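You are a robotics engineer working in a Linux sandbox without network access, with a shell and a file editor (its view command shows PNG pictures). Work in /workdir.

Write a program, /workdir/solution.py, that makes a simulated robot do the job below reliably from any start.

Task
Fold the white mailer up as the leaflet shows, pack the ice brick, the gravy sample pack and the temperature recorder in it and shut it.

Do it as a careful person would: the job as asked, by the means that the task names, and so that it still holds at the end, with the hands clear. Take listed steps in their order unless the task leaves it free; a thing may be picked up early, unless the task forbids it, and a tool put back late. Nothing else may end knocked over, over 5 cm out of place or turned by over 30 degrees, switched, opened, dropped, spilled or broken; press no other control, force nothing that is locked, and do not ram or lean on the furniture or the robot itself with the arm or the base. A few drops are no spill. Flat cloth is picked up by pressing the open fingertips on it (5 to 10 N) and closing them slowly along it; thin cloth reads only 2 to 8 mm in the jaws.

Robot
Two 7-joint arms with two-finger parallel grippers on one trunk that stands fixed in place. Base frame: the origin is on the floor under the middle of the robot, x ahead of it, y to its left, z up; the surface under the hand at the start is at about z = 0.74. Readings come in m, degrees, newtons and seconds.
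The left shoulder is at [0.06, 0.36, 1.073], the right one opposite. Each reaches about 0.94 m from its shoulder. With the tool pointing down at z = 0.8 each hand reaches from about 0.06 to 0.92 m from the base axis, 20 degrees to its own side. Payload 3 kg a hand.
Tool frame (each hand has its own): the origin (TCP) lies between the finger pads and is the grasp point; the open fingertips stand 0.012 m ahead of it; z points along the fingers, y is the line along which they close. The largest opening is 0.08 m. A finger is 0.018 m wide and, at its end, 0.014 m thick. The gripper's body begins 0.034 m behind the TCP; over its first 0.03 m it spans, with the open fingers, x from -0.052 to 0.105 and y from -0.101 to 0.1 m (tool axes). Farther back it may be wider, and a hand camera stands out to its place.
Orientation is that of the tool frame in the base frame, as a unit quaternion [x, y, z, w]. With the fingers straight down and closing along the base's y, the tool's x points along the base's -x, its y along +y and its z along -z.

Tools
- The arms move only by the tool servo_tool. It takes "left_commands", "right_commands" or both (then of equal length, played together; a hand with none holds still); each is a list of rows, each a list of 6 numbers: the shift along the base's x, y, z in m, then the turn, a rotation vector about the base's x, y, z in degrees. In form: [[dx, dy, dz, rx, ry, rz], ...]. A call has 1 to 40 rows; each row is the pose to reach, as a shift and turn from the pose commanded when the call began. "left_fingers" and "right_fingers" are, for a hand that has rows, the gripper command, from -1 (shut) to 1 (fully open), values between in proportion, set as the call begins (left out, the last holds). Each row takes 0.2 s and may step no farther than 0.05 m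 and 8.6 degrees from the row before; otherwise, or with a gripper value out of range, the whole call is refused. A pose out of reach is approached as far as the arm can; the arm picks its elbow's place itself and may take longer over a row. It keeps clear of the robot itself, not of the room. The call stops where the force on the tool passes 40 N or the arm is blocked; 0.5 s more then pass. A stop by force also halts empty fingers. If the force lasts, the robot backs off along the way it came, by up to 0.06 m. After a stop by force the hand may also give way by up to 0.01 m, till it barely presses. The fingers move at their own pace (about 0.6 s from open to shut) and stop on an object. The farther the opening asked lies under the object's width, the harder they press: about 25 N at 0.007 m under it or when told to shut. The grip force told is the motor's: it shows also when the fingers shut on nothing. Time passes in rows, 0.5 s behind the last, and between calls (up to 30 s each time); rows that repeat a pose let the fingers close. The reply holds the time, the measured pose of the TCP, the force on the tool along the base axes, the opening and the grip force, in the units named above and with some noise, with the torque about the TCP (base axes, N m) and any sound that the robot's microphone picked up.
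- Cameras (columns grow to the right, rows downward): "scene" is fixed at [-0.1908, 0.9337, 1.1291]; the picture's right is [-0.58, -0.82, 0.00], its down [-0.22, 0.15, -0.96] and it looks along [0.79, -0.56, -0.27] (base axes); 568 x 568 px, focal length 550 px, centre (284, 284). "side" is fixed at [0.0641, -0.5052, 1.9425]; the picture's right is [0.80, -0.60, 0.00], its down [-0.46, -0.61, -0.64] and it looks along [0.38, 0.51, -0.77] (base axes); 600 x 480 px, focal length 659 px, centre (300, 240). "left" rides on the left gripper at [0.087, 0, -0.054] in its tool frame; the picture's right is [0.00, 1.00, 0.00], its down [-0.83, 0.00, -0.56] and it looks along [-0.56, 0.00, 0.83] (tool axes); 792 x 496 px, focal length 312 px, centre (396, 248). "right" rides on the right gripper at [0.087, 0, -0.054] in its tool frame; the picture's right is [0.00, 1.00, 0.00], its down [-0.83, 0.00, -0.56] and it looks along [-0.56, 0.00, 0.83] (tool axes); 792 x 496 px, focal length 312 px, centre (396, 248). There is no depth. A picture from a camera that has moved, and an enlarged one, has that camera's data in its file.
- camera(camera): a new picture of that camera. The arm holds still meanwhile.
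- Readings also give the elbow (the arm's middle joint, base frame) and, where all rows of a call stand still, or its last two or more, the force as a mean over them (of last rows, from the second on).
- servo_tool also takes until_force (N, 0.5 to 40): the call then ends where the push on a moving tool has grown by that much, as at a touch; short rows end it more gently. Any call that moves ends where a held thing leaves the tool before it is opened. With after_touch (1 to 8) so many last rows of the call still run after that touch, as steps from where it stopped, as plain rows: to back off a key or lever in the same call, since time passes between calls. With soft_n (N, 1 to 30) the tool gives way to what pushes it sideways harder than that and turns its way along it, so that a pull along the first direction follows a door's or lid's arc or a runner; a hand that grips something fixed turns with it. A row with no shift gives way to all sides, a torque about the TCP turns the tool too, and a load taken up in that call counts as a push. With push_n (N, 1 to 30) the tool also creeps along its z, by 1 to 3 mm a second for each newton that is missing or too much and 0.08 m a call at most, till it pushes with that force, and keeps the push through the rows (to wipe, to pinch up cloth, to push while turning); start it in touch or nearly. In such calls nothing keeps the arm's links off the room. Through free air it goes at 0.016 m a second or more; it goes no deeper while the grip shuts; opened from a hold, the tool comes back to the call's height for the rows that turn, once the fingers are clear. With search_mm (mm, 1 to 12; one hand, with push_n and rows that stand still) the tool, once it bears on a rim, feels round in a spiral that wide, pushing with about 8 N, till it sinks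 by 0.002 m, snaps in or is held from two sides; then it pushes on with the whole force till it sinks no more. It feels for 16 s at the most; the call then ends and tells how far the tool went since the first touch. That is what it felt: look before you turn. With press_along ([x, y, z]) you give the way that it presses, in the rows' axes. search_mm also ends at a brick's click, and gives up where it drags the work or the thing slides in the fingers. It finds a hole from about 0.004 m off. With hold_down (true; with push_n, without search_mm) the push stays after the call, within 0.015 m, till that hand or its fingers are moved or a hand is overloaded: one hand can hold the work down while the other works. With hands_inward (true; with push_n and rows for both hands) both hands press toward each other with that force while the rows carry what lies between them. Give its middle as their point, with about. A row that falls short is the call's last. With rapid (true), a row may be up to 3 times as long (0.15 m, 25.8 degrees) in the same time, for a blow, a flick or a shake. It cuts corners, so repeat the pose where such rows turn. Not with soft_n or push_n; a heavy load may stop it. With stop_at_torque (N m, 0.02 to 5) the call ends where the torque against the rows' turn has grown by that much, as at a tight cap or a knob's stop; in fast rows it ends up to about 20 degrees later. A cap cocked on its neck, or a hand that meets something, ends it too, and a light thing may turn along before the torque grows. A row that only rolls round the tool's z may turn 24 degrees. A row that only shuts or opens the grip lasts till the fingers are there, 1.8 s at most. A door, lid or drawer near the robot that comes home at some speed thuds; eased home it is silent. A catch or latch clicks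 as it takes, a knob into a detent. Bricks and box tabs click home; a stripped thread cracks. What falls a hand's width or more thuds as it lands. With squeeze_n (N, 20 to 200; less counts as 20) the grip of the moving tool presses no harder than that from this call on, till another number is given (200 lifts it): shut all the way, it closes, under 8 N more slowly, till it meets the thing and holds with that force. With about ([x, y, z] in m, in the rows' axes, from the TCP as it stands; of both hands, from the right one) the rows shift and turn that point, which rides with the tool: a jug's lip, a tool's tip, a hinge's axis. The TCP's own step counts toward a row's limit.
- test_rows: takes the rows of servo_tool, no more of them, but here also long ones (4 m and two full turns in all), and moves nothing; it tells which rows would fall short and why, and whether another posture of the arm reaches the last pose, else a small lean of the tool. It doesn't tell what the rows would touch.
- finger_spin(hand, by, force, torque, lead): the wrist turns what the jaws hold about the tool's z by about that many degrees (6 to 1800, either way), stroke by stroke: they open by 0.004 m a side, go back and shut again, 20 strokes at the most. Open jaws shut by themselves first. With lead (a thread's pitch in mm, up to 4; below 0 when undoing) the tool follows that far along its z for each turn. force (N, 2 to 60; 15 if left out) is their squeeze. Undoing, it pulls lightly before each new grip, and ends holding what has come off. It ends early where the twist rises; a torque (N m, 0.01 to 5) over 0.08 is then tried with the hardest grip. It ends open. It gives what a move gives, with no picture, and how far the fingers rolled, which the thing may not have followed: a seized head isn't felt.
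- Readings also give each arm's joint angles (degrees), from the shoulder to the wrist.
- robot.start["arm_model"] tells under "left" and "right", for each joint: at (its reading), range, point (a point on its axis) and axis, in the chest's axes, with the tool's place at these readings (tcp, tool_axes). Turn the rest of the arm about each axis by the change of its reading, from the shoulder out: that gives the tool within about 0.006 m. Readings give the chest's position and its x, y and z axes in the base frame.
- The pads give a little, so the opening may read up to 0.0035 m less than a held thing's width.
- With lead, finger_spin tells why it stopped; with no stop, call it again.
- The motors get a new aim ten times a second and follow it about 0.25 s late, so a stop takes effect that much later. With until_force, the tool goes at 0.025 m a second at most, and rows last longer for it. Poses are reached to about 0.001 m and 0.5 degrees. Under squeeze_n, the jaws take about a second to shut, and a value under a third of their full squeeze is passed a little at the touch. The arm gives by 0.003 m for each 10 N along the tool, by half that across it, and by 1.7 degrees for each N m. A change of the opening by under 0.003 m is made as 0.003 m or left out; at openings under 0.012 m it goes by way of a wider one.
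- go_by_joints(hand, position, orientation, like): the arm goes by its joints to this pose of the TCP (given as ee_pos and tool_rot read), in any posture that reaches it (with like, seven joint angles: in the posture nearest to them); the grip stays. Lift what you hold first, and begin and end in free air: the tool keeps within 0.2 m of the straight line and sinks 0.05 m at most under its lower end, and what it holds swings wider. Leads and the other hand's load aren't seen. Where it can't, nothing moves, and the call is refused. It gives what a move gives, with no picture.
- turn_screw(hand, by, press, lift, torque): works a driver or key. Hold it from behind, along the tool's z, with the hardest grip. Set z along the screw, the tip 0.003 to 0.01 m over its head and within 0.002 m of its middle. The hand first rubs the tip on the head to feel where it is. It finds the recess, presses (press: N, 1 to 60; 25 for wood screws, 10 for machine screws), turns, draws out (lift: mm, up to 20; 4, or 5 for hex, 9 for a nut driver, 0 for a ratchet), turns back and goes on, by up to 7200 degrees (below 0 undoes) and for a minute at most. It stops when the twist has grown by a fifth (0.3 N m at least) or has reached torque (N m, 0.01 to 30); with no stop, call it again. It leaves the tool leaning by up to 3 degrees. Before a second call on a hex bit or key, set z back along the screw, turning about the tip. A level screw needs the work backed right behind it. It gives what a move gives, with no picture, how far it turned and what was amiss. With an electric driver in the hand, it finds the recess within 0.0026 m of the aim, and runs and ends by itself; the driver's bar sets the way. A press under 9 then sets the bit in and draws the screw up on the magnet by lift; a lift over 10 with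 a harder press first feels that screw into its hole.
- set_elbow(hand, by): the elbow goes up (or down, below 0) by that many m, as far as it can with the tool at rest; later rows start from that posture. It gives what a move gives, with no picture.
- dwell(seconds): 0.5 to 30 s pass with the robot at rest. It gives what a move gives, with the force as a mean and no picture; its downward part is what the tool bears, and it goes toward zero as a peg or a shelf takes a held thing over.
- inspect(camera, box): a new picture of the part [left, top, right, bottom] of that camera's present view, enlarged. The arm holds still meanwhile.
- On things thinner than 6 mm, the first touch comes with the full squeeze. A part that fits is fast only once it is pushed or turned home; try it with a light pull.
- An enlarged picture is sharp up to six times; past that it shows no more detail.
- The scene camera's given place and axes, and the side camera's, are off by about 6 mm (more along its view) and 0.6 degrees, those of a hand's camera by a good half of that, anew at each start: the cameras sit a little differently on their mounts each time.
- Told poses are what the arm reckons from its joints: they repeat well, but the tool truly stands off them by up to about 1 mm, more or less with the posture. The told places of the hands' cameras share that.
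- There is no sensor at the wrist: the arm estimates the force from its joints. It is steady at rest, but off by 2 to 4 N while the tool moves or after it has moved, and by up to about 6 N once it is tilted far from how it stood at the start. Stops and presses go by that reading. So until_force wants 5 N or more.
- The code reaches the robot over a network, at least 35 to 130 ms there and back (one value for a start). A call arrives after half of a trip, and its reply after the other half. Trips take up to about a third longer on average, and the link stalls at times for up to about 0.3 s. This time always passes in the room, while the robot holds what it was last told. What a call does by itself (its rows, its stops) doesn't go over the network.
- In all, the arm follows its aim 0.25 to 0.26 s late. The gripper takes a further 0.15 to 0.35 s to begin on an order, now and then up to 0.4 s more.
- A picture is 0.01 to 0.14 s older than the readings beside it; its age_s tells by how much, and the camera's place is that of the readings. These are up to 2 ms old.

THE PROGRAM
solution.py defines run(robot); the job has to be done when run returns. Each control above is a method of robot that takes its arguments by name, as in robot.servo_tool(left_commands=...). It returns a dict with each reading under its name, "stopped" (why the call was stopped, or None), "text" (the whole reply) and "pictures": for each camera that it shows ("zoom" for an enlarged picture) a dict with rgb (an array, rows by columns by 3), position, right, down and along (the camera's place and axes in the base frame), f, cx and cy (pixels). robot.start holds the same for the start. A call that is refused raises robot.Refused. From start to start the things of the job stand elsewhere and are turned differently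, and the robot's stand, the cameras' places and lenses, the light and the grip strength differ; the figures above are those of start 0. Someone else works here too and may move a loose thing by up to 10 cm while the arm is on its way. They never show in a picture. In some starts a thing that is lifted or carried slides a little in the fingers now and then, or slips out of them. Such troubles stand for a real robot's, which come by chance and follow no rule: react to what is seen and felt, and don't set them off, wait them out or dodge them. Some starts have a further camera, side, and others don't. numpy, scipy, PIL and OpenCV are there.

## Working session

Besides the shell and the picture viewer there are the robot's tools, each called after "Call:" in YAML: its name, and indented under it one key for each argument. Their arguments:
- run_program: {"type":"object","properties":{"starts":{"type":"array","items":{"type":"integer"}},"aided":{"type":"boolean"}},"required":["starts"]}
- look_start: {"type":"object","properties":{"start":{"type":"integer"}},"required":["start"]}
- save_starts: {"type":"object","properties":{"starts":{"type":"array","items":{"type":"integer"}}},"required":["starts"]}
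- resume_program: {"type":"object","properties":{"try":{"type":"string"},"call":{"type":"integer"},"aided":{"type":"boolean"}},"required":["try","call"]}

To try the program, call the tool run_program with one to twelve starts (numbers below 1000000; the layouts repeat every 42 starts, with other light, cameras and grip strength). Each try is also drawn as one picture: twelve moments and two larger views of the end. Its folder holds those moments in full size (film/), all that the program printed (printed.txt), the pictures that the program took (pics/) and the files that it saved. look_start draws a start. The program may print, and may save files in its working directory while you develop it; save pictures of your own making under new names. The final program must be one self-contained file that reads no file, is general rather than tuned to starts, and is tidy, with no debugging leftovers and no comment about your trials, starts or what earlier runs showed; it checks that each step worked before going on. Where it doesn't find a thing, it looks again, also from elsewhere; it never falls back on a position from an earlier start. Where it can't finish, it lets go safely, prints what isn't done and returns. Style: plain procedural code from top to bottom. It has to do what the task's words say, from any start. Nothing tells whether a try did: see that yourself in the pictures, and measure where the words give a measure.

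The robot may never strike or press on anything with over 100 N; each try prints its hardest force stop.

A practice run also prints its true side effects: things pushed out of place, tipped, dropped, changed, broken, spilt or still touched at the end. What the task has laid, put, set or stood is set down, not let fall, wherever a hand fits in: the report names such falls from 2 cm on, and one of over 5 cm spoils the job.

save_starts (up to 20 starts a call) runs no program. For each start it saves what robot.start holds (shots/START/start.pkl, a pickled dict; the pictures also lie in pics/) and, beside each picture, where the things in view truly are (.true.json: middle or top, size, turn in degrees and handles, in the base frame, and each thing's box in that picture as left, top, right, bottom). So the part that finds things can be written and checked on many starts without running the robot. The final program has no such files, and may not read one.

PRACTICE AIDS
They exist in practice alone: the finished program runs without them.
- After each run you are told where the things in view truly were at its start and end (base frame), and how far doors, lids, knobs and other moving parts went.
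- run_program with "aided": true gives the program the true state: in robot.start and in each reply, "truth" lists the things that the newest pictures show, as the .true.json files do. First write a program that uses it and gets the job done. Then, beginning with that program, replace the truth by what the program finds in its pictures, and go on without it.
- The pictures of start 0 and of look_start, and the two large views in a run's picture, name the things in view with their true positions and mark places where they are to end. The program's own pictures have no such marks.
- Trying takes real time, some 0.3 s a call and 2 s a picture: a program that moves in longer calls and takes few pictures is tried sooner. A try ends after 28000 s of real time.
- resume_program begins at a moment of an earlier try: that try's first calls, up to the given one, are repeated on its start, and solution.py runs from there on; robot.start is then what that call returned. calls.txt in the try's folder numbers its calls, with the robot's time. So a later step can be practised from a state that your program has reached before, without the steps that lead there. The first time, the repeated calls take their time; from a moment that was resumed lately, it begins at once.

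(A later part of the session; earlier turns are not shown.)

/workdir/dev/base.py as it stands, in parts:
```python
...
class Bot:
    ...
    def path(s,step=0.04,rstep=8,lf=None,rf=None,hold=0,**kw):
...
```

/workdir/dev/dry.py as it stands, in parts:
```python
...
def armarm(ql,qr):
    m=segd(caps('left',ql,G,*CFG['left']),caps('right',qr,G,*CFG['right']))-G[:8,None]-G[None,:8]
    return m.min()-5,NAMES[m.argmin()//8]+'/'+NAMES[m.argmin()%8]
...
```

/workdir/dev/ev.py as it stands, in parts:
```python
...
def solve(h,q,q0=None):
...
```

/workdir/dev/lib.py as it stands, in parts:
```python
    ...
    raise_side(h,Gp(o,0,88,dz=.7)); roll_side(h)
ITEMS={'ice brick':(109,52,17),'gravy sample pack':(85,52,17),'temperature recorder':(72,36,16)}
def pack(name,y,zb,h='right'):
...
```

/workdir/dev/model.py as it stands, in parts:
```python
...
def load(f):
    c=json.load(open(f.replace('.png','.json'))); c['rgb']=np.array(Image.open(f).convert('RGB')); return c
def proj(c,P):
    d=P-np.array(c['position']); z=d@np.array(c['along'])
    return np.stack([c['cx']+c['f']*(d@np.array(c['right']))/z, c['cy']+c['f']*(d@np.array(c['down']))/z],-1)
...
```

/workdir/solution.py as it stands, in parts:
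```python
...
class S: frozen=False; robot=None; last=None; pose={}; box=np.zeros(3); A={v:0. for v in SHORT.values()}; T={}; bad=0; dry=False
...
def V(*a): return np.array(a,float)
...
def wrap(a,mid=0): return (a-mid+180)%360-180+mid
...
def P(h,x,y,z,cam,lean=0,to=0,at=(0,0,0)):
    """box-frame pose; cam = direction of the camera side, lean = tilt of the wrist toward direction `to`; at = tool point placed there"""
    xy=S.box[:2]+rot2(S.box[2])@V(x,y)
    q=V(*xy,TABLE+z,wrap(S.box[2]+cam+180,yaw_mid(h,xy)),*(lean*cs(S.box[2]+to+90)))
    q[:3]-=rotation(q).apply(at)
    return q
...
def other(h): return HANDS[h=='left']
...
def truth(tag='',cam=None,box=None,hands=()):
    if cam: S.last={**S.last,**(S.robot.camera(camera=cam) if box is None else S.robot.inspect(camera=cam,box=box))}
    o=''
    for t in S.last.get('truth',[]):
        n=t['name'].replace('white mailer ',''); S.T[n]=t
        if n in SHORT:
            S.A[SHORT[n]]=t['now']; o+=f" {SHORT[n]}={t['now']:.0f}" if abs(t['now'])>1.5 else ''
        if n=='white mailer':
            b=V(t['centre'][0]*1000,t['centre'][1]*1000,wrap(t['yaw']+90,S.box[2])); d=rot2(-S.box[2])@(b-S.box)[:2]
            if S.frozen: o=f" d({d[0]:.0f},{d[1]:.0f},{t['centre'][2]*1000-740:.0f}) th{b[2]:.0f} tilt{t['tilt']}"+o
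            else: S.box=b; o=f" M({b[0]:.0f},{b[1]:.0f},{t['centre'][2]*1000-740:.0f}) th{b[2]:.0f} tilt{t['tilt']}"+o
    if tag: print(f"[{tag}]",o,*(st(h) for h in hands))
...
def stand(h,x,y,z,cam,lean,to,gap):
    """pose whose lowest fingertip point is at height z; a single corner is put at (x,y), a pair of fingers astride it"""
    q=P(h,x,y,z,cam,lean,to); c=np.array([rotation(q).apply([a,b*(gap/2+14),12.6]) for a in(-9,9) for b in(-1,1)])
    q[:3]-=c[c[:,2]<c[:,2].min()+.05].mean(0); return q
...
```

View /workdir/pics/a.png

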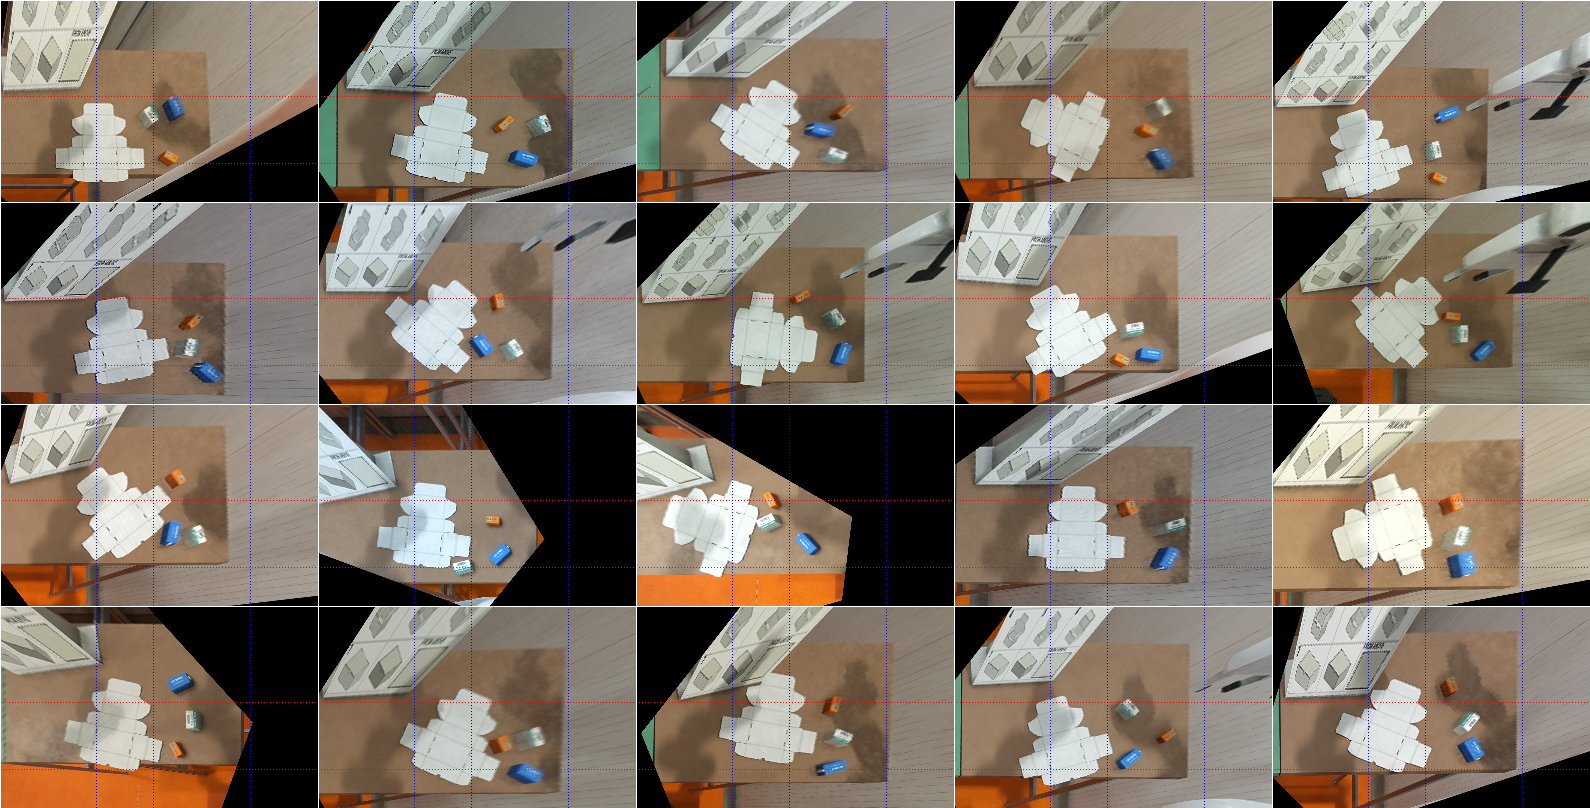

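```bash
cd /workdir; ls runs/045_start3; cat runs/045_start3/log.txt | head -20; cat dev/kin.py dev/arm.py; ls runs/*/solution.py 2>/dev/null | tail -2
```

```text
calls.txt
film
film.png
log.txt
pics
printed.txt
solution.py
[begin]  M(541,143,1) th64 tilt0
[zoom]  M(541,143,1) th64 tilt0
[ push]  M(541,143,1) th64 tilt0 r box[-136.1   -0.3   13.6] e[-2.  -4.1  0.8] F[-3.4 -9.1  6.1] g40.0
[ s1]  M(542,143,1) th64 tilt0 F=21 r box[-131.6    0.2   38.9] e[-2.5 -6.  -2. ] F[ -6.7 -14.    1.5] g40.0
[ rest]  M(542,143,1) th64 tilt0 F=5
[ top]  M(541,143,1) th64 tilt0 F=108 r box[-56.9  -0.9  59. ] e[-0.7 -1.5  0.4] F[-1.2 -2.6  0.4] g39.8
[ rest]  M(541,143,1) th64 tilt0 F=62
[pinch]  M(539,142,2) th64 tilt0 F=65 r box[-79.5 -61.   48.8] e[-0.5 -0.2  0.2] F[-0.9  2.3  0.7] g2.8
[zoom]  M(499,5,2) th72 tilt0 F=84
r box[-63.5 -61.   53.5] e[-0.1 -0.3  0.2] F[0.5 0.3 0.2] g2.5
[30]  M(500,10,38) th72 tilt23 lid=11 F=84 B=13 l box[210.8  34.5  17. ] e[ 0.  -0.1  0. ] F[ 1.3  0.7 26.2] g60.0 r box[-37.5 -61.  110.4] e[-0.9 -4.   0.5] F[-1.2 -7.1  0.7] g2.8
[60]  M(508,33,53) th72 tilt60 F=47 B=60 l box[186.6  35.1  17. ] e[0. 0. 0.] F[ 1.   3.5 28.4] g60.0 r box[-12.9 -60.9 154.2] e[ 0.4 -3.1  1.8] F[ 3.6 -4.3  4.4] g2.8
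[85]  M(519,68,61) th72 tilt97 F=7 B=97 l box[149.9  34.7  17. ] e[0. 0. 0.] F[ 0.9  3.4 28.6] g60.0 r box[ 21.2 -61.3 169.7] e[ 0.2 -2.3  1.6] F[ 3.9 -2.7  2.6] g2.8
  text: ['right hand OOR: row 7 (row 7: the arm would meet the other arm; short by 0.006 m and 1.0 degrees)']
  joints [12.8, 28.9, 3.1, 133.3, 36.2, 22.2, -126.6] [12.6, 66.5, 60.1, 60.8, -56.6, 91.9, -98.4]
[110]  M(528,94,68) th72 tilt124 lid=15 F=-19 B=109 l box[122.3  35.3  17. ] e[-0.1 -0.1  0. ] F[-1.2  1.8 29.9] g60.0 r box[ 46.2 -60.9 167.9] e[0. 0. 0.] F[ 4.  -3.3 -0.9] g2.8
[zoom]  M(527,94,68) th72 tilt124 lid=15 F=-19 B=109
[zoom]  M(527,94,68) th72 tilt124 lid=15 F=-19 B=109
  text: ['right hand OOR: row 1 (row 1: the arm would meet the other arm; short by 0.012 m and 1.0 degrees)']
  joints [12.8, 28.9, 3.1, 133.3, 36.2, 22.2, -126.6] [12.6, 66.5, 60.1, 60.8, -56.5, 91.9, -98.4]
import numpy as np,pickle
from scipy.spatial.transform import Rotation as Rot
from scipy.optimize import least_squares
st=pickle.load(open('/workdir/shots/0/start.pkl','rb'))
AM=st['arm_model']; CH=np.array([0,0,1.073])
def rod(a,t):
    K=np.array([[0,-a[2],a[1]],[a[2],0,-a[0]],[-a[1],a[0],0]]); return np.eye(3)+np.sin(t)*K+(1-np.cos(t))*K@K
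def fk(h,q,full=False):
    m=AM[h]; R=np.eye(3); t=np.zeros(3); P=[];A=[]
    for i in range(7):
        a=np.array(m['axis'][i]); a=a/np.linalg.norm(a); p=np.array(m['point'][i])
        P.append(R@p+t+CH); A.append(R@a)
        Q=rod(a,np.radians(q[i]-m['at'][i])); t=t+R@(p-Q@p); R=R@Q
    out=(R@np.array(m['tcp'])+t+CH, R@np.array(m['tool_axes']).T)
    return out+(np.array(P),np.array(A)) if full else out
def ik(h,p,R,q0=None,margin=3,iters=150):
    m=AM[h]; rg=np.array(m['range']); q=np.array(m['at'] if q0 is None else q0,float)
    Rm=R.as_matrix()
    for it in range(iters):
        x,M,P,A=fk(h,q,True)
        e=np.r_[p-x,0.3*Rot.from_matrix(Rm@M.T).as_rotvec()]
        if np.linalg.norm(e)<2e-4: break
        J=np.r_[np.cross(A,x-P).T,0.3*A.T]
        free=np.ones(7,bool)
        for _ in range(3):
            Jf=J*free
            dq=np.degrees(Jf.T@np.linalg.solve(Jf@Jf.T+1e-4*np.eye(6),e))
            hit=((q+dq<rg[:,0]+margin)|(q+dq>rg[:,1]-margin))&free&((q<=rg[:,0]+margin+1e-6)|(q>=rg[:,1]-margin-1e-6))
            if not hit.any(): break
            free&=~hit
        dq*=min(1,10/np.abs(dq).max())
        q=np.clip(q+dq,rg[:,0]+margin,rg[:,1]-margin)
    return q,np.linalg.norm(e)
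if __name__=='__main__':
    print(fk('left',[-12.9, 24.0, -5.1, 148.0, 13.9, 8.6, -121.5]),fk('right',[37.7, 52.5, 17.4, 90.0, -20.9, 40.8, -25.4]))
    DOWN=Rot.from_quat([0,1,0,0])
    for h in('left','right'):
      for p in ([0.5,0.1,0.76],[0.5,0.25,0.76],[0.5,-0.05,0.76]):
        q,e=ik(h,np.array(p),DOWN); print(h,p,q.round(),round(e,4))
import numpy as np,sys
sys.path.insert(0,'/workdir/dev')
from kin import fk,ik
def segd(A,B):
    # A (n,2,3), B (m,2,3) -> (n,m) distances
    p=A[:,None,0];d1=A[:,None,1]-p;q=B[None,:,0];d2=B[None,:,1]-q;r=p-q
    a=(d1*d1).sum(-1)+1e-9;e=(d2*d2).sum(-1)+1e-9;f=(d2*r).sum(-1);c=(d1*r).sum(-1);b=(d1*d2).sum(-1)
    s=np.clip((b*f-c*e)/(a*e-b*b+1e-9),0,1);t=np.clip((b*s+f)/e,0,1);s=np.clip((b*t-c)/a,0,1);t=np.clip((b*s+f)/e,0,1)
    return np.linalg.norm(r+d1*s[...,None]-d2*t[...,None],axis=-1)
def frame(h,q):
    x,M,P,A=fk(h,q,True); x=x*1000;P=P*1000
    n=np.cross(A[4],A[5]); t=np.linalg.solve(np.c_[A[4],-A[5],n],P[5]-P[4]); W=P[4]+t[0]*A[4]
    z=M[:,2]; O=x+z*((W-x)@z); z5=A[4]*np.sign(A[4]@(W-P[3]))
    x6=(O-W)/np.linalg.norm(O-W); y=np.cross(z,x6)
    return x,M,W,O,z5,y
NAMES=['fore','bar','j6','l6','l7','pilot','handU','handL']
G0=np.array([60,30,50,45,45,25,35,22, 80,-40,80,-50,70,72,80,-75,-50,70,45.])
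def caps(h,q,g=G0,sg=1,ps=1,fr=None):
    x,M,W,O,z5,y=fr or frame(h,q); z=M[:,2]; y=y*sg
    pd=M[:,0]*np.cos(np.radians(g[18]*ps))+M[:,1]*np.sin(np.radians(g[18]*ps))
    return np.array([[W-z5*310,W-z5*210],[W+y*g[8]-z5*40,W+y*g[8]*.8-z5*200],[W+y*g[9],W+y*g[10]],[W,O],[O+z*g[11],O+z*g[12]],
      [O+z*82,O+z*82+pd*g[17]],[x+z*g[15]-M[:,1]*g[13],x+z*g[15]+M[:,1]*g[13]],[x+z*g[16]-M[:,1]*g[14],x+z*g[16]+M[:,1]*g[14]]])
if __name__=='__main__':
    import pickle
    from scipy.optimize import least_squares
    D=pickle.load(open('/workdir/runs/027_start13/meet.pkl','rb'))
    D=[d for d in D if 'passed its limit' not in d['text']]; print(len(D))
    FR=[{h:frame(h,d[h+'_joint angles']) for h in('left','right')} for d in D]
    print(np.linalg.norm(FR[0]['left'][3]-FR[0]['left'][0]),np.linalg.norm(FR[0]['left'][3]-FR[0]['left'][2]))
    def res(g,cfg,full=False):
        o=[segd(caps('left',0,g,cfg[0],cfg[2],f['left']),caps('right',0,g,cfg[1],cfg[3],f['right']))-g[:8,None]-g[None,:8] for f in FR]
        return o if full else np.r_[[m.min()-5 for m in o],(g-G0)*0.08]
    best=[]
    import itertools
    for cfg in itertools.product((1,-1),(1,-1),(1,-1,3,-3),(1,-1,3,-3)):
        if abs(cfg[2])!=abs(cfg[3]): continue
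        r=least_squares(res,G0,args=(cfg,),loss='soft_l1',f_scale=3,max_nfev=12); best.append((r.cost,cfg,r.x))
    best.sort(key=lambda b:b[0])
    for b in best[:4]: print(round(b[0]),b[1],b[2].round())
    c,cfg,g=best[0]
    print([(round(m.min()),NAMES[m.argmin()//8],NAMES[m.argmin()%8]) for m in res(g,cfg,True)])
runs/070_start3/solution.py
runs/071_start3/solution.py
```

```bash
cd /workdir && sed -n '/^def run/,$p' runs/045_start3/solution.py | head -8; grep -h "raise_flap(" runs/0[34]*/solution.py | grep -v "^def" | sort | uniq -c | sort -rn | head; cat > dev/s_f.py <<'EOF'
import sys,json,itertools; sys.path.insert(0,'/workdir/dev')
from ev import *
from multiprocessing import Pool
def starts():
    for i in range(20):
        for c in('scene','left'):
            t=[t for t in json.load(open(f'/workdir/shots/{i}/pics/000_{c}.true.json'))['things'] if t['name']=='white mailer']
            if t: yield i,V(t[0]['centre'][0]*1000,t[0]['centre'][1]*1000,wrap(t[0]['yaw']+90)); break
def worker(h,y,cam):
    at=(-9 if cam==180 else 9,0,12.6)
    return [P(h,-128,y,0,cam,0,180,at),P(h,-112,y,32,cam,12,180,at),P(h,-60,y,57,cam,25,180,at),P(h,-40,y,55,cam,30,180,at)]
def job(a):
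    i,S.box=a; out=[]
    for w in HANDS:
        o=other(w); W=worker(w,0,180); J=[]; j=None; mw=1e9; j6=1e9
        for q in W: j,m,k=solve(w,q,j); J.append(j); mw=min(mw,m); j6=min(j6,j[5])
        if mw<0: out.append(f'{w[0]} unreach'); continue
        best=[]
        for X,cam,lean in itertools.product((30,95,180),(0,90,-90),(0,20)):
            q=stand(o,X,0,3,cam,lean,0,80); jh,mh,_=solve(o,q)
            d=min(armarm(*((a,jh) if w=='left' else (jh,a)))[0] for a in J)
            if mh>3 and jh[5]>10: best.append((round(min(d,30)-X*.05),X,cam,lean,round(d),round(mh),round(jh[5])))
        best.sort(reverse=True); out.append(f'{w[0]} m{mw:.0f} j6 {j6:.0f} '+' '.join(str(b[1:]).replace(' ','') for b in best[:2]))
    return f'{i} {S.box.round()} '+' | '.join(out)
if __name__=='__main__':
    for r in Pool(2).map(job,sorted(starts(),key=lambda a:a[1][2])): print(r)
EOF
time python3 dev/s_f.py
```

```text
def run(robot):
    begin(robot); L,R=HANDS; park(L,R)
    zoom('side',0,0,0,220)
    press(L,25,8,0,lean=20,n=29,pre=7)
    raise_flap(R,'F',(-58.9,0),180,68.8,110,gap=40,wait=6)
    unpress(L); park(L)
    if not S.dry and S.A['F']<50: return
    a=65; Y=-60
      4     raise_flap(R,'F',(-58.9,0),180,68.8,110,gap=40,wait=6)
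      3     raise_flap(R,'F',(-58.9,-55),180,68.8,110,gap=30,wait=6)
7 [543. 179. -98.] l m39 j6 17 (30,0,20,60,49,16) (95,90,20,30,49,16) | r unreach
9 [588. 178. -47.] l m18 j6 -15 (30,0,20,54,31,52) (95,90,20,30,28,55) | r m14 j6 56 (95,-90,20,2,48,57) (95,90,20,-6,51,63)
6 [548. 261. -40.] l m12 j6 -21 (30,0,20,54,6,64) (95,90,20,30,5,67) | r unreach
2 [548. 176. -32.] l m3 j6 -30 (30,0,20,37,35,55) (95,90,20,30,17,60) | r m25 j6 44 (95,0,20,39,42,68) (180,90,20,42,42,71)
16 [473. 165. -23.] l unreach | r m27 j6 35 (95,0,20,45,50,59) (180,90,20,87,52,61)
19 [529. 244. -23.] l unreach | r m29 j6 48 (95,0,20,47,42,61) (95,-90,20,27,36,51)
1 [435. 200. -12.] l m4 j6 53 (95,90,20,30,8,59) (95,90,0,34,18,48) | r m32 j6 29 (95,0,20,53,54,50) (180,90,20,94,60,53)
15 [535. 204. -12.] l unreach | r m40 j6 31 (95,0,20,65,46,62) (95,-90,20,30,28,53)
17 [561. 145. -10.] l m7 j6 -26 (95,-90,20,30,15,74) (30,0,20,20,23,69) | r m45 j6 22 (95,90,20,30,52,60) (95,0,20,75,39,68)
11 [537. 253.  -6.] l unreach | r m40 j6 32 (95,90,20,30,61,53) (95,0,20,73,50,60)
13 [509. 205.  -1.] l unreach | r m48 j6 20 (95,90,20,30,58,50) (95,0,20,76,51,56)
0 [456. 249.   0.] l m8 j6 37 (30,0,20,20,15,72) (95,0,0,-2,16,59) | r m44 j6 25 (95,90,20,30,44,43) (95,0,20,73,54,48)
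5 [470. 168.  11.] l m3 j6 -24 (95,0,0,-28,37,50) (95,90,20,-34,5,74) | r m38 j6 5 (95,90,20,30,50,43) (95,0,20,72,56,48)
18 [480. 222.  16.] l m8 j6 -22 (95,-90,0,-1,4,63) (95,0,0,-4,4,64) | r m41 j6 8 (95,90,20,30,48,43) (95,0,20,73,57,47)
4 [382. 284.  18.] l m3 j6 1 (30,0,20,-6,8,78) (95,0,0,-12,10,62) | r m47 j6 14 (30,0,20,31,24,29) (95,90,20,30,27,33)
8 [508. 188.  28.] l m3 j6 -2 (30,-90,0,-44,40,47) (30,0,0,-48,37,49) | r m30 j6 -3 (95,90,20,30,52,42) (95,0,20,73,56,46)
10 [626. 175.  38.] l m14 j6 15  | r m33 j6 -0 (30,0,20,29,47,50) (95,90,20,30,52,52)
3 [541. 143.  64.] l m3 j6 20 (95,90,0,-48,12,60) (95,-90,0,-52,12,60) | r m26 j6 -7 (30,0,20,58,47,25) (30,0,0,30,47,22)
12 [608. 291.  71.] l m5 j6 20  | r m41 j6 15 (30,0,20,35,56,33) (95,90,20,30,58,38)
14 [574. 244. 109.] l m3 j6 31  | r m39 j6 36 (95,90,0,41,36,14) (95,0,0,63,36,15)
real	0m9.036s
user	0m15.098s
sys	0m0.282s
```

```bash
cd /workdir && for r in 051 060 061 064; do echo "== $r"; sed -n '/^def run/,$p' runs/${r}_start3/solution.py | head -8 | cut -c1-260; done; sed -E 's/ tilt0//; s/ (lid|tuck|Lw|Rw)=-?[0-9]+//g' runs/060_start3/log.txt | cut -c1-170; sed -E 's/ tilt0//; s/ (lid|tuck|Lw|Rw|Ro|Rt|Ri|RFe|RBe)=-?[0-9]+//g' runs/064_start3/log.txt | cut -c1-170
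```

```text
== 051
def run(robot):
    begin(robot); L,R=HANDS
    a=62 if S.dry else S.A['F']; G=lambda *a,**k: Gp(L,*a,**k)
    go(R,up(R,60),gap=80); go(R,AWAY[R])
    q=G(0,a,100); go(L,[up(L,100),q+V(0,0,30,0,0,0),q],gap=50); go(L,G(0,a),step=8); go(L,S.pose[L],gap=0,hold=5); truth('pinch',hands=[L])
    go(L,[G(0,x) for x in np.linspace(a,88,4)])
    fold_back_wall()
    if S.dry: S.A.update(F=88,B=72)
== 060
def run(robot):
    begin(robot); L,R=HANDS
    S.box=V(520,160,-50); S.frozen=True
    if S.dry: go(R,stand(R,225,0,40,-50,22,-50,80)); go(L,Gp(L,65,50))
    else: S.pose[L]=Gp(L,65,np.interp(65,[60,75],[55,38]),push=1.8); print(st(L))
    go(R,[shift(R,80,-60,40)])
    push_back_wall(148)
== 061
def run(robot):
    begin(robot); L,R=HANDS
    if S.dry: S.box=V(522,137,-66); S.A.update(B=91,F=60,RBe=-24); go(L,stand(L,0,205,130,90,15,90,80)); go(R,Bp(75,40,70))
    go(R,[up(R,100),AWAY[R]])
    repinch(L)
    carry(L,lambda z:Gp(L,0,88,dz=z*.6+.7),(530,110,0)); S.frozen=True; S.A['F']=88; zoom('side',0,0,40,200,'carried')
    hold=Gp(L,0,88,dz=.7)
    go(R,[place(aim(-90,74,-90),0,-260,160,(0,0,TIP)),place(aim(-90,74,-90),0,-220,60,(0,0,TIP))])
== 064
def run(robot):
    begin(robot); L,R=HANDS; S.frozen=True; S.box=V(531,113,0)
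    hand_over(R); go(L,AWAY[L])
    carry(R,lambda z:Gp(R,0,88,dz=z*.6+.7),(545,-30,0)); zoom('side',0,0,40,200,'carried')
    do_side(L)
[begin]  M(542,131,55) th-50 tilt63 F=52 B=62
l box[ 32.   69.4 156.4] e[-0.6 -0.3  0.6] F[ 1.9 -1.2  1.5] g2.5
[down]  d(1,-1,2) th-50 tilt1 F=87 B=18
[free]  M(526,132,21) th-65 tilt19 F=60 B=24
[90]  d(-5,0,2) th-66 B=86 r box[ 76.6  39.8 120.9] e[ 0.2 -0.9  0.1] F[-1.6  1.2  0.7] g49.9
[120]  d(-5,0,1) th-66 B=114 F=60 r box[43.1 40.3 65.3] e[ 0.4 -0.3  1.9] F[ 1.8 -0.3  3.4] g49.9
[138]  d(-5,0,2) th-66 B=134 F=60 r box[25.4 40.1 55.8] e[ 0.6 -1.   0.5] F[ 1.8 -1.3  2.7] g50.1
[143]  d(-5,0,1) th-66 B=137 LBe=-3 F=60 RBe=-3 r box[23.  40.3 53.4] e[0.3 0.1 2.6] F[-1.3  1.3  6. ] g49.9
[148]  d(-5,0,1) th-66 B=140 LBe=-7 F=60 RBe=-7 r box[20.8 40.4 50.6] e[0.  0.9 4.3] F[-4.3  0.4  8.8] g49.7
[153]  d(-5,0,1) th-66 B=142 LBe=-13 F=60 RBe=-13 r box[19.7 40.7 48.2] e[0.4 0.7 6.4] F[-1.5  0.8 11. ] g49.7
[158]  d(-5,0,1) th-66 B=145 LBe=-19 F=60 RBe=-19 r box[17.9 40.7 45.9] e[0.2 1.2 8.6] F[-3.3  1.6 15.3] g49.7
[163]  d(-5,0,1) th-66 B=148 LBe=-27 F=60 RBe=-27 r box[16.1 40.8 43.5] e[ 0.1  1.7 10.7] F[-4.5 -0.1 17.3] g49.7
[held]  d(-5,0,1) th-66 B=152 LBe=-46 F=60 RBe=-46
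[rest]  d(-5,0,2) th-66 LBe=-24 B=92 F=60
[rest]  d(-6,-2,1) th-66 LBe=-24 B=91 RBe=-24
[begin]  M(531,113,2) th0 F=88
[pinch]  d(0,0,2) th1 F=88 B=88 LBe=-23 r box[-60.4 -69.7  55.8] e[0.4 0.3 0.3] F[-2.   0.8 -1.4] g2.5
seat r box[-60.  -69.5  55.8] e[0.8 0.5 2.3] F[-0.3  0.4  6.4] g2.5
[carried]  d(1,-1,2) th0 F=88 B=88
[LBe]  d(0,0,3) th0 LBe=91 F=88
[LFe]  d(2,-2,3) th-1 LFe=90 LBe=47 F=88
[ears]  d(1,-3,2) th-1 LFe=146 LBe=136 F=88 l box[-0.3 87.1 45.1] e[-0.3  1.7 -0.4] F[-0.2  3.9  0. ] g55.9
[ears rest]  d(1,-1,2) th0 F=88 LBe=82 LFe=88
[tilted]  d(1,-1,13) th0 tilt6 F=88 B=90
[under]  d(1,-1,13) th0 tilt6 F=88 LFe=88 LBe=82 l box[ -5.1 197.1  49.3] e[-0.1 -0.1 -0.3] F[-3.4  1.2 -2.7] g79.8
[28]  d(2,0,3) th0 Li=7 Lt=8 F=88 Lo=23 LFe=88
[60]  d(1,-2,2) th0 Li=7 F=88 Lt=8 Lo=53 LFe=88
[90]  d(1,-1,2) th0 Li=6 F=88 Lt=7 l box[ -4.7  76.7 158.2] e[0.3 0.7 0.1] F[-2.5 -0.6 -1.8] g79.8
[bent]  d(1,-1,2) th0 Li=13 F=88 Lt=45 l box[ -4.3  41.1 142.2] e[0.7 0.2 1.7] F[-1.3  1.5  1.2] g79.8
[rest]  d(1,-1,2) th0 F=88 Lt=24 B=89
[up]  d(1,-2,2) th0 Lt=44 Li=8 Lo=90 LFe=90 LBe=90 F=88 l box[-5.  96.5 81.8] e[ 0.   0.4 -0.1] F[-2.9  2.8 -0.1] g45.8
[z]  d(1,-1,2) th0 Li=34 Lo=90 Lt=100 LFe=90 LBe=90 F=88 l box[-4.4 76.9 48.8] e[ 0.6 -0.4  1.2] F[-1.4 -0.1  1.7] g46.0
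[g34]  d(1,0,2) th0 Li=47 Lo=90 Lt=100 LFe=90 LBe=90 F=88 l box[-4.5 82.8 47.1] e[ 0.5 -0.5  0.5] F[ 0.6 -1.  -0.1] g34.3
[g24]  d(1,0,3) th0 Li=59 Lo=90 Lt=99 LFe=90 LBe=90 F=88 l box[-4.7 87.5 46.6] e[ 0.3 -0.8 -0. ] F[-0.7 -3.5 -1.4] g24.6
[g16]  d(1,1,3) th0 tilt1 Li=73 Lo=89 Lt=92 LFe=90 LBe=90 F=88 l box[-5.  90.8 47.3] e[ 0.  -1.5  0.7] F[ 0.1 -4.4  0.4] g20.0
[shut]  d(1,1,2) th0 Li=95 Lo=89 Lt=76 LFe=90 LBe=90 F=88 l box[-4.6 93.4 47.3] e[ 0.4 -1.9  2.7] F[-1.2 -5.1  3. ] g14.7
[creep]  d(2,0,2) th0 Li=109 Lo=90 Lt=71 LFe=90 LBe=90 F=87 l box[-4.3 94.8 46.6] e[ 0.7 -0.5  2. ] F[ 0.4 -1.9 -1. ] g9.0
  text: ['heard: click, click']
[g9.5]  d(1,-1,2) th0 Li=99 Lo=90 LFe=90 Lt=80 LBe=90 F=88 l box[-2.5 93.6 39.3] e[ 1.5 -0.9  6.3] F[-3.6  2.1 10.4] g10.8
[open]  d(1,0,2) th0 tilt1 Li=99 Lo=90 Lt=80 LFe=90 LBe=90 F=88
[off]  d(1,0,2) th0 Lt=80 F=88 Li=99 Lo=90 LFe=90 LBe=90
```

```bash
cd /workdir && python3 - <<'EOF'
import sys,json,numpy as np,cv2,glob; sys.path.insert(0,'dev')
import model
from PIL import Image
def rect(c,cx,cy,th,X,Y,z):
    R=np.array([[np.cos(th),-np.sin(th)],[np.sin(th),np.cos(th)]]); G=np.stack(np.meshgrid(X,Y),-1)@R.T+[cx,cy]
    G=np.concatenate([G,np.full(G.shape[:2]+(1,),z)],-1)/1000; uv=model.proj(c,G).astype(np.float32)-.5
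    return cv2.remap(c['rgb'],uv[...,0],uv[...,1],cv2.INTER_CUBIC)
out=[]
for n,H in (('ice brick',17),('gravy sample pack',17),('temperature recorder',16)):
    best=[]
    for i in range(20):
        f=f'shots/{i}/pics/000_right.png'; c=model.load(f)
        for t in json.load(open(f.replace('.png','.true.json')))['things']:
            if t['name']==n:
                d=np.array(t['centre'])-c['position']; b=t['box']
                if min(b[0],b[1])>15 and b[2]<780 and b[3]<330: best.append((np.hypot(*d[:2])/abs(d[2]),i,t))
    best.sort(key=lambda b:b[0]); row=[]
    for a,i,t in best[:3]:
        im=rect(model.load(f'shots/{i}/pics/000_right.png'),t['centre'][0]*1000,t['centre'][1]*1000,np.radians(t['yaw']),np.arange(-70,70,1/3.3),np.arange(-40,40,1/3.3),740+H*.6)
        L,W=np.array(t['size'][:2])*500*3.3; cv2.rectangle(im,(int(231-L),int(132-W)),(int(231+L),int(132+W)),(255,0,0),1); row.append(im); print(n,i,round(a,2))
    out.append(np.hstack(row))
Image.fromarray(np.vstack(out)).save('pics/a.png')
EOF
```

```text
Traceback (most recent call last):
  File "<stdin>", line 15, in <module>
KeyError: 'box'
```

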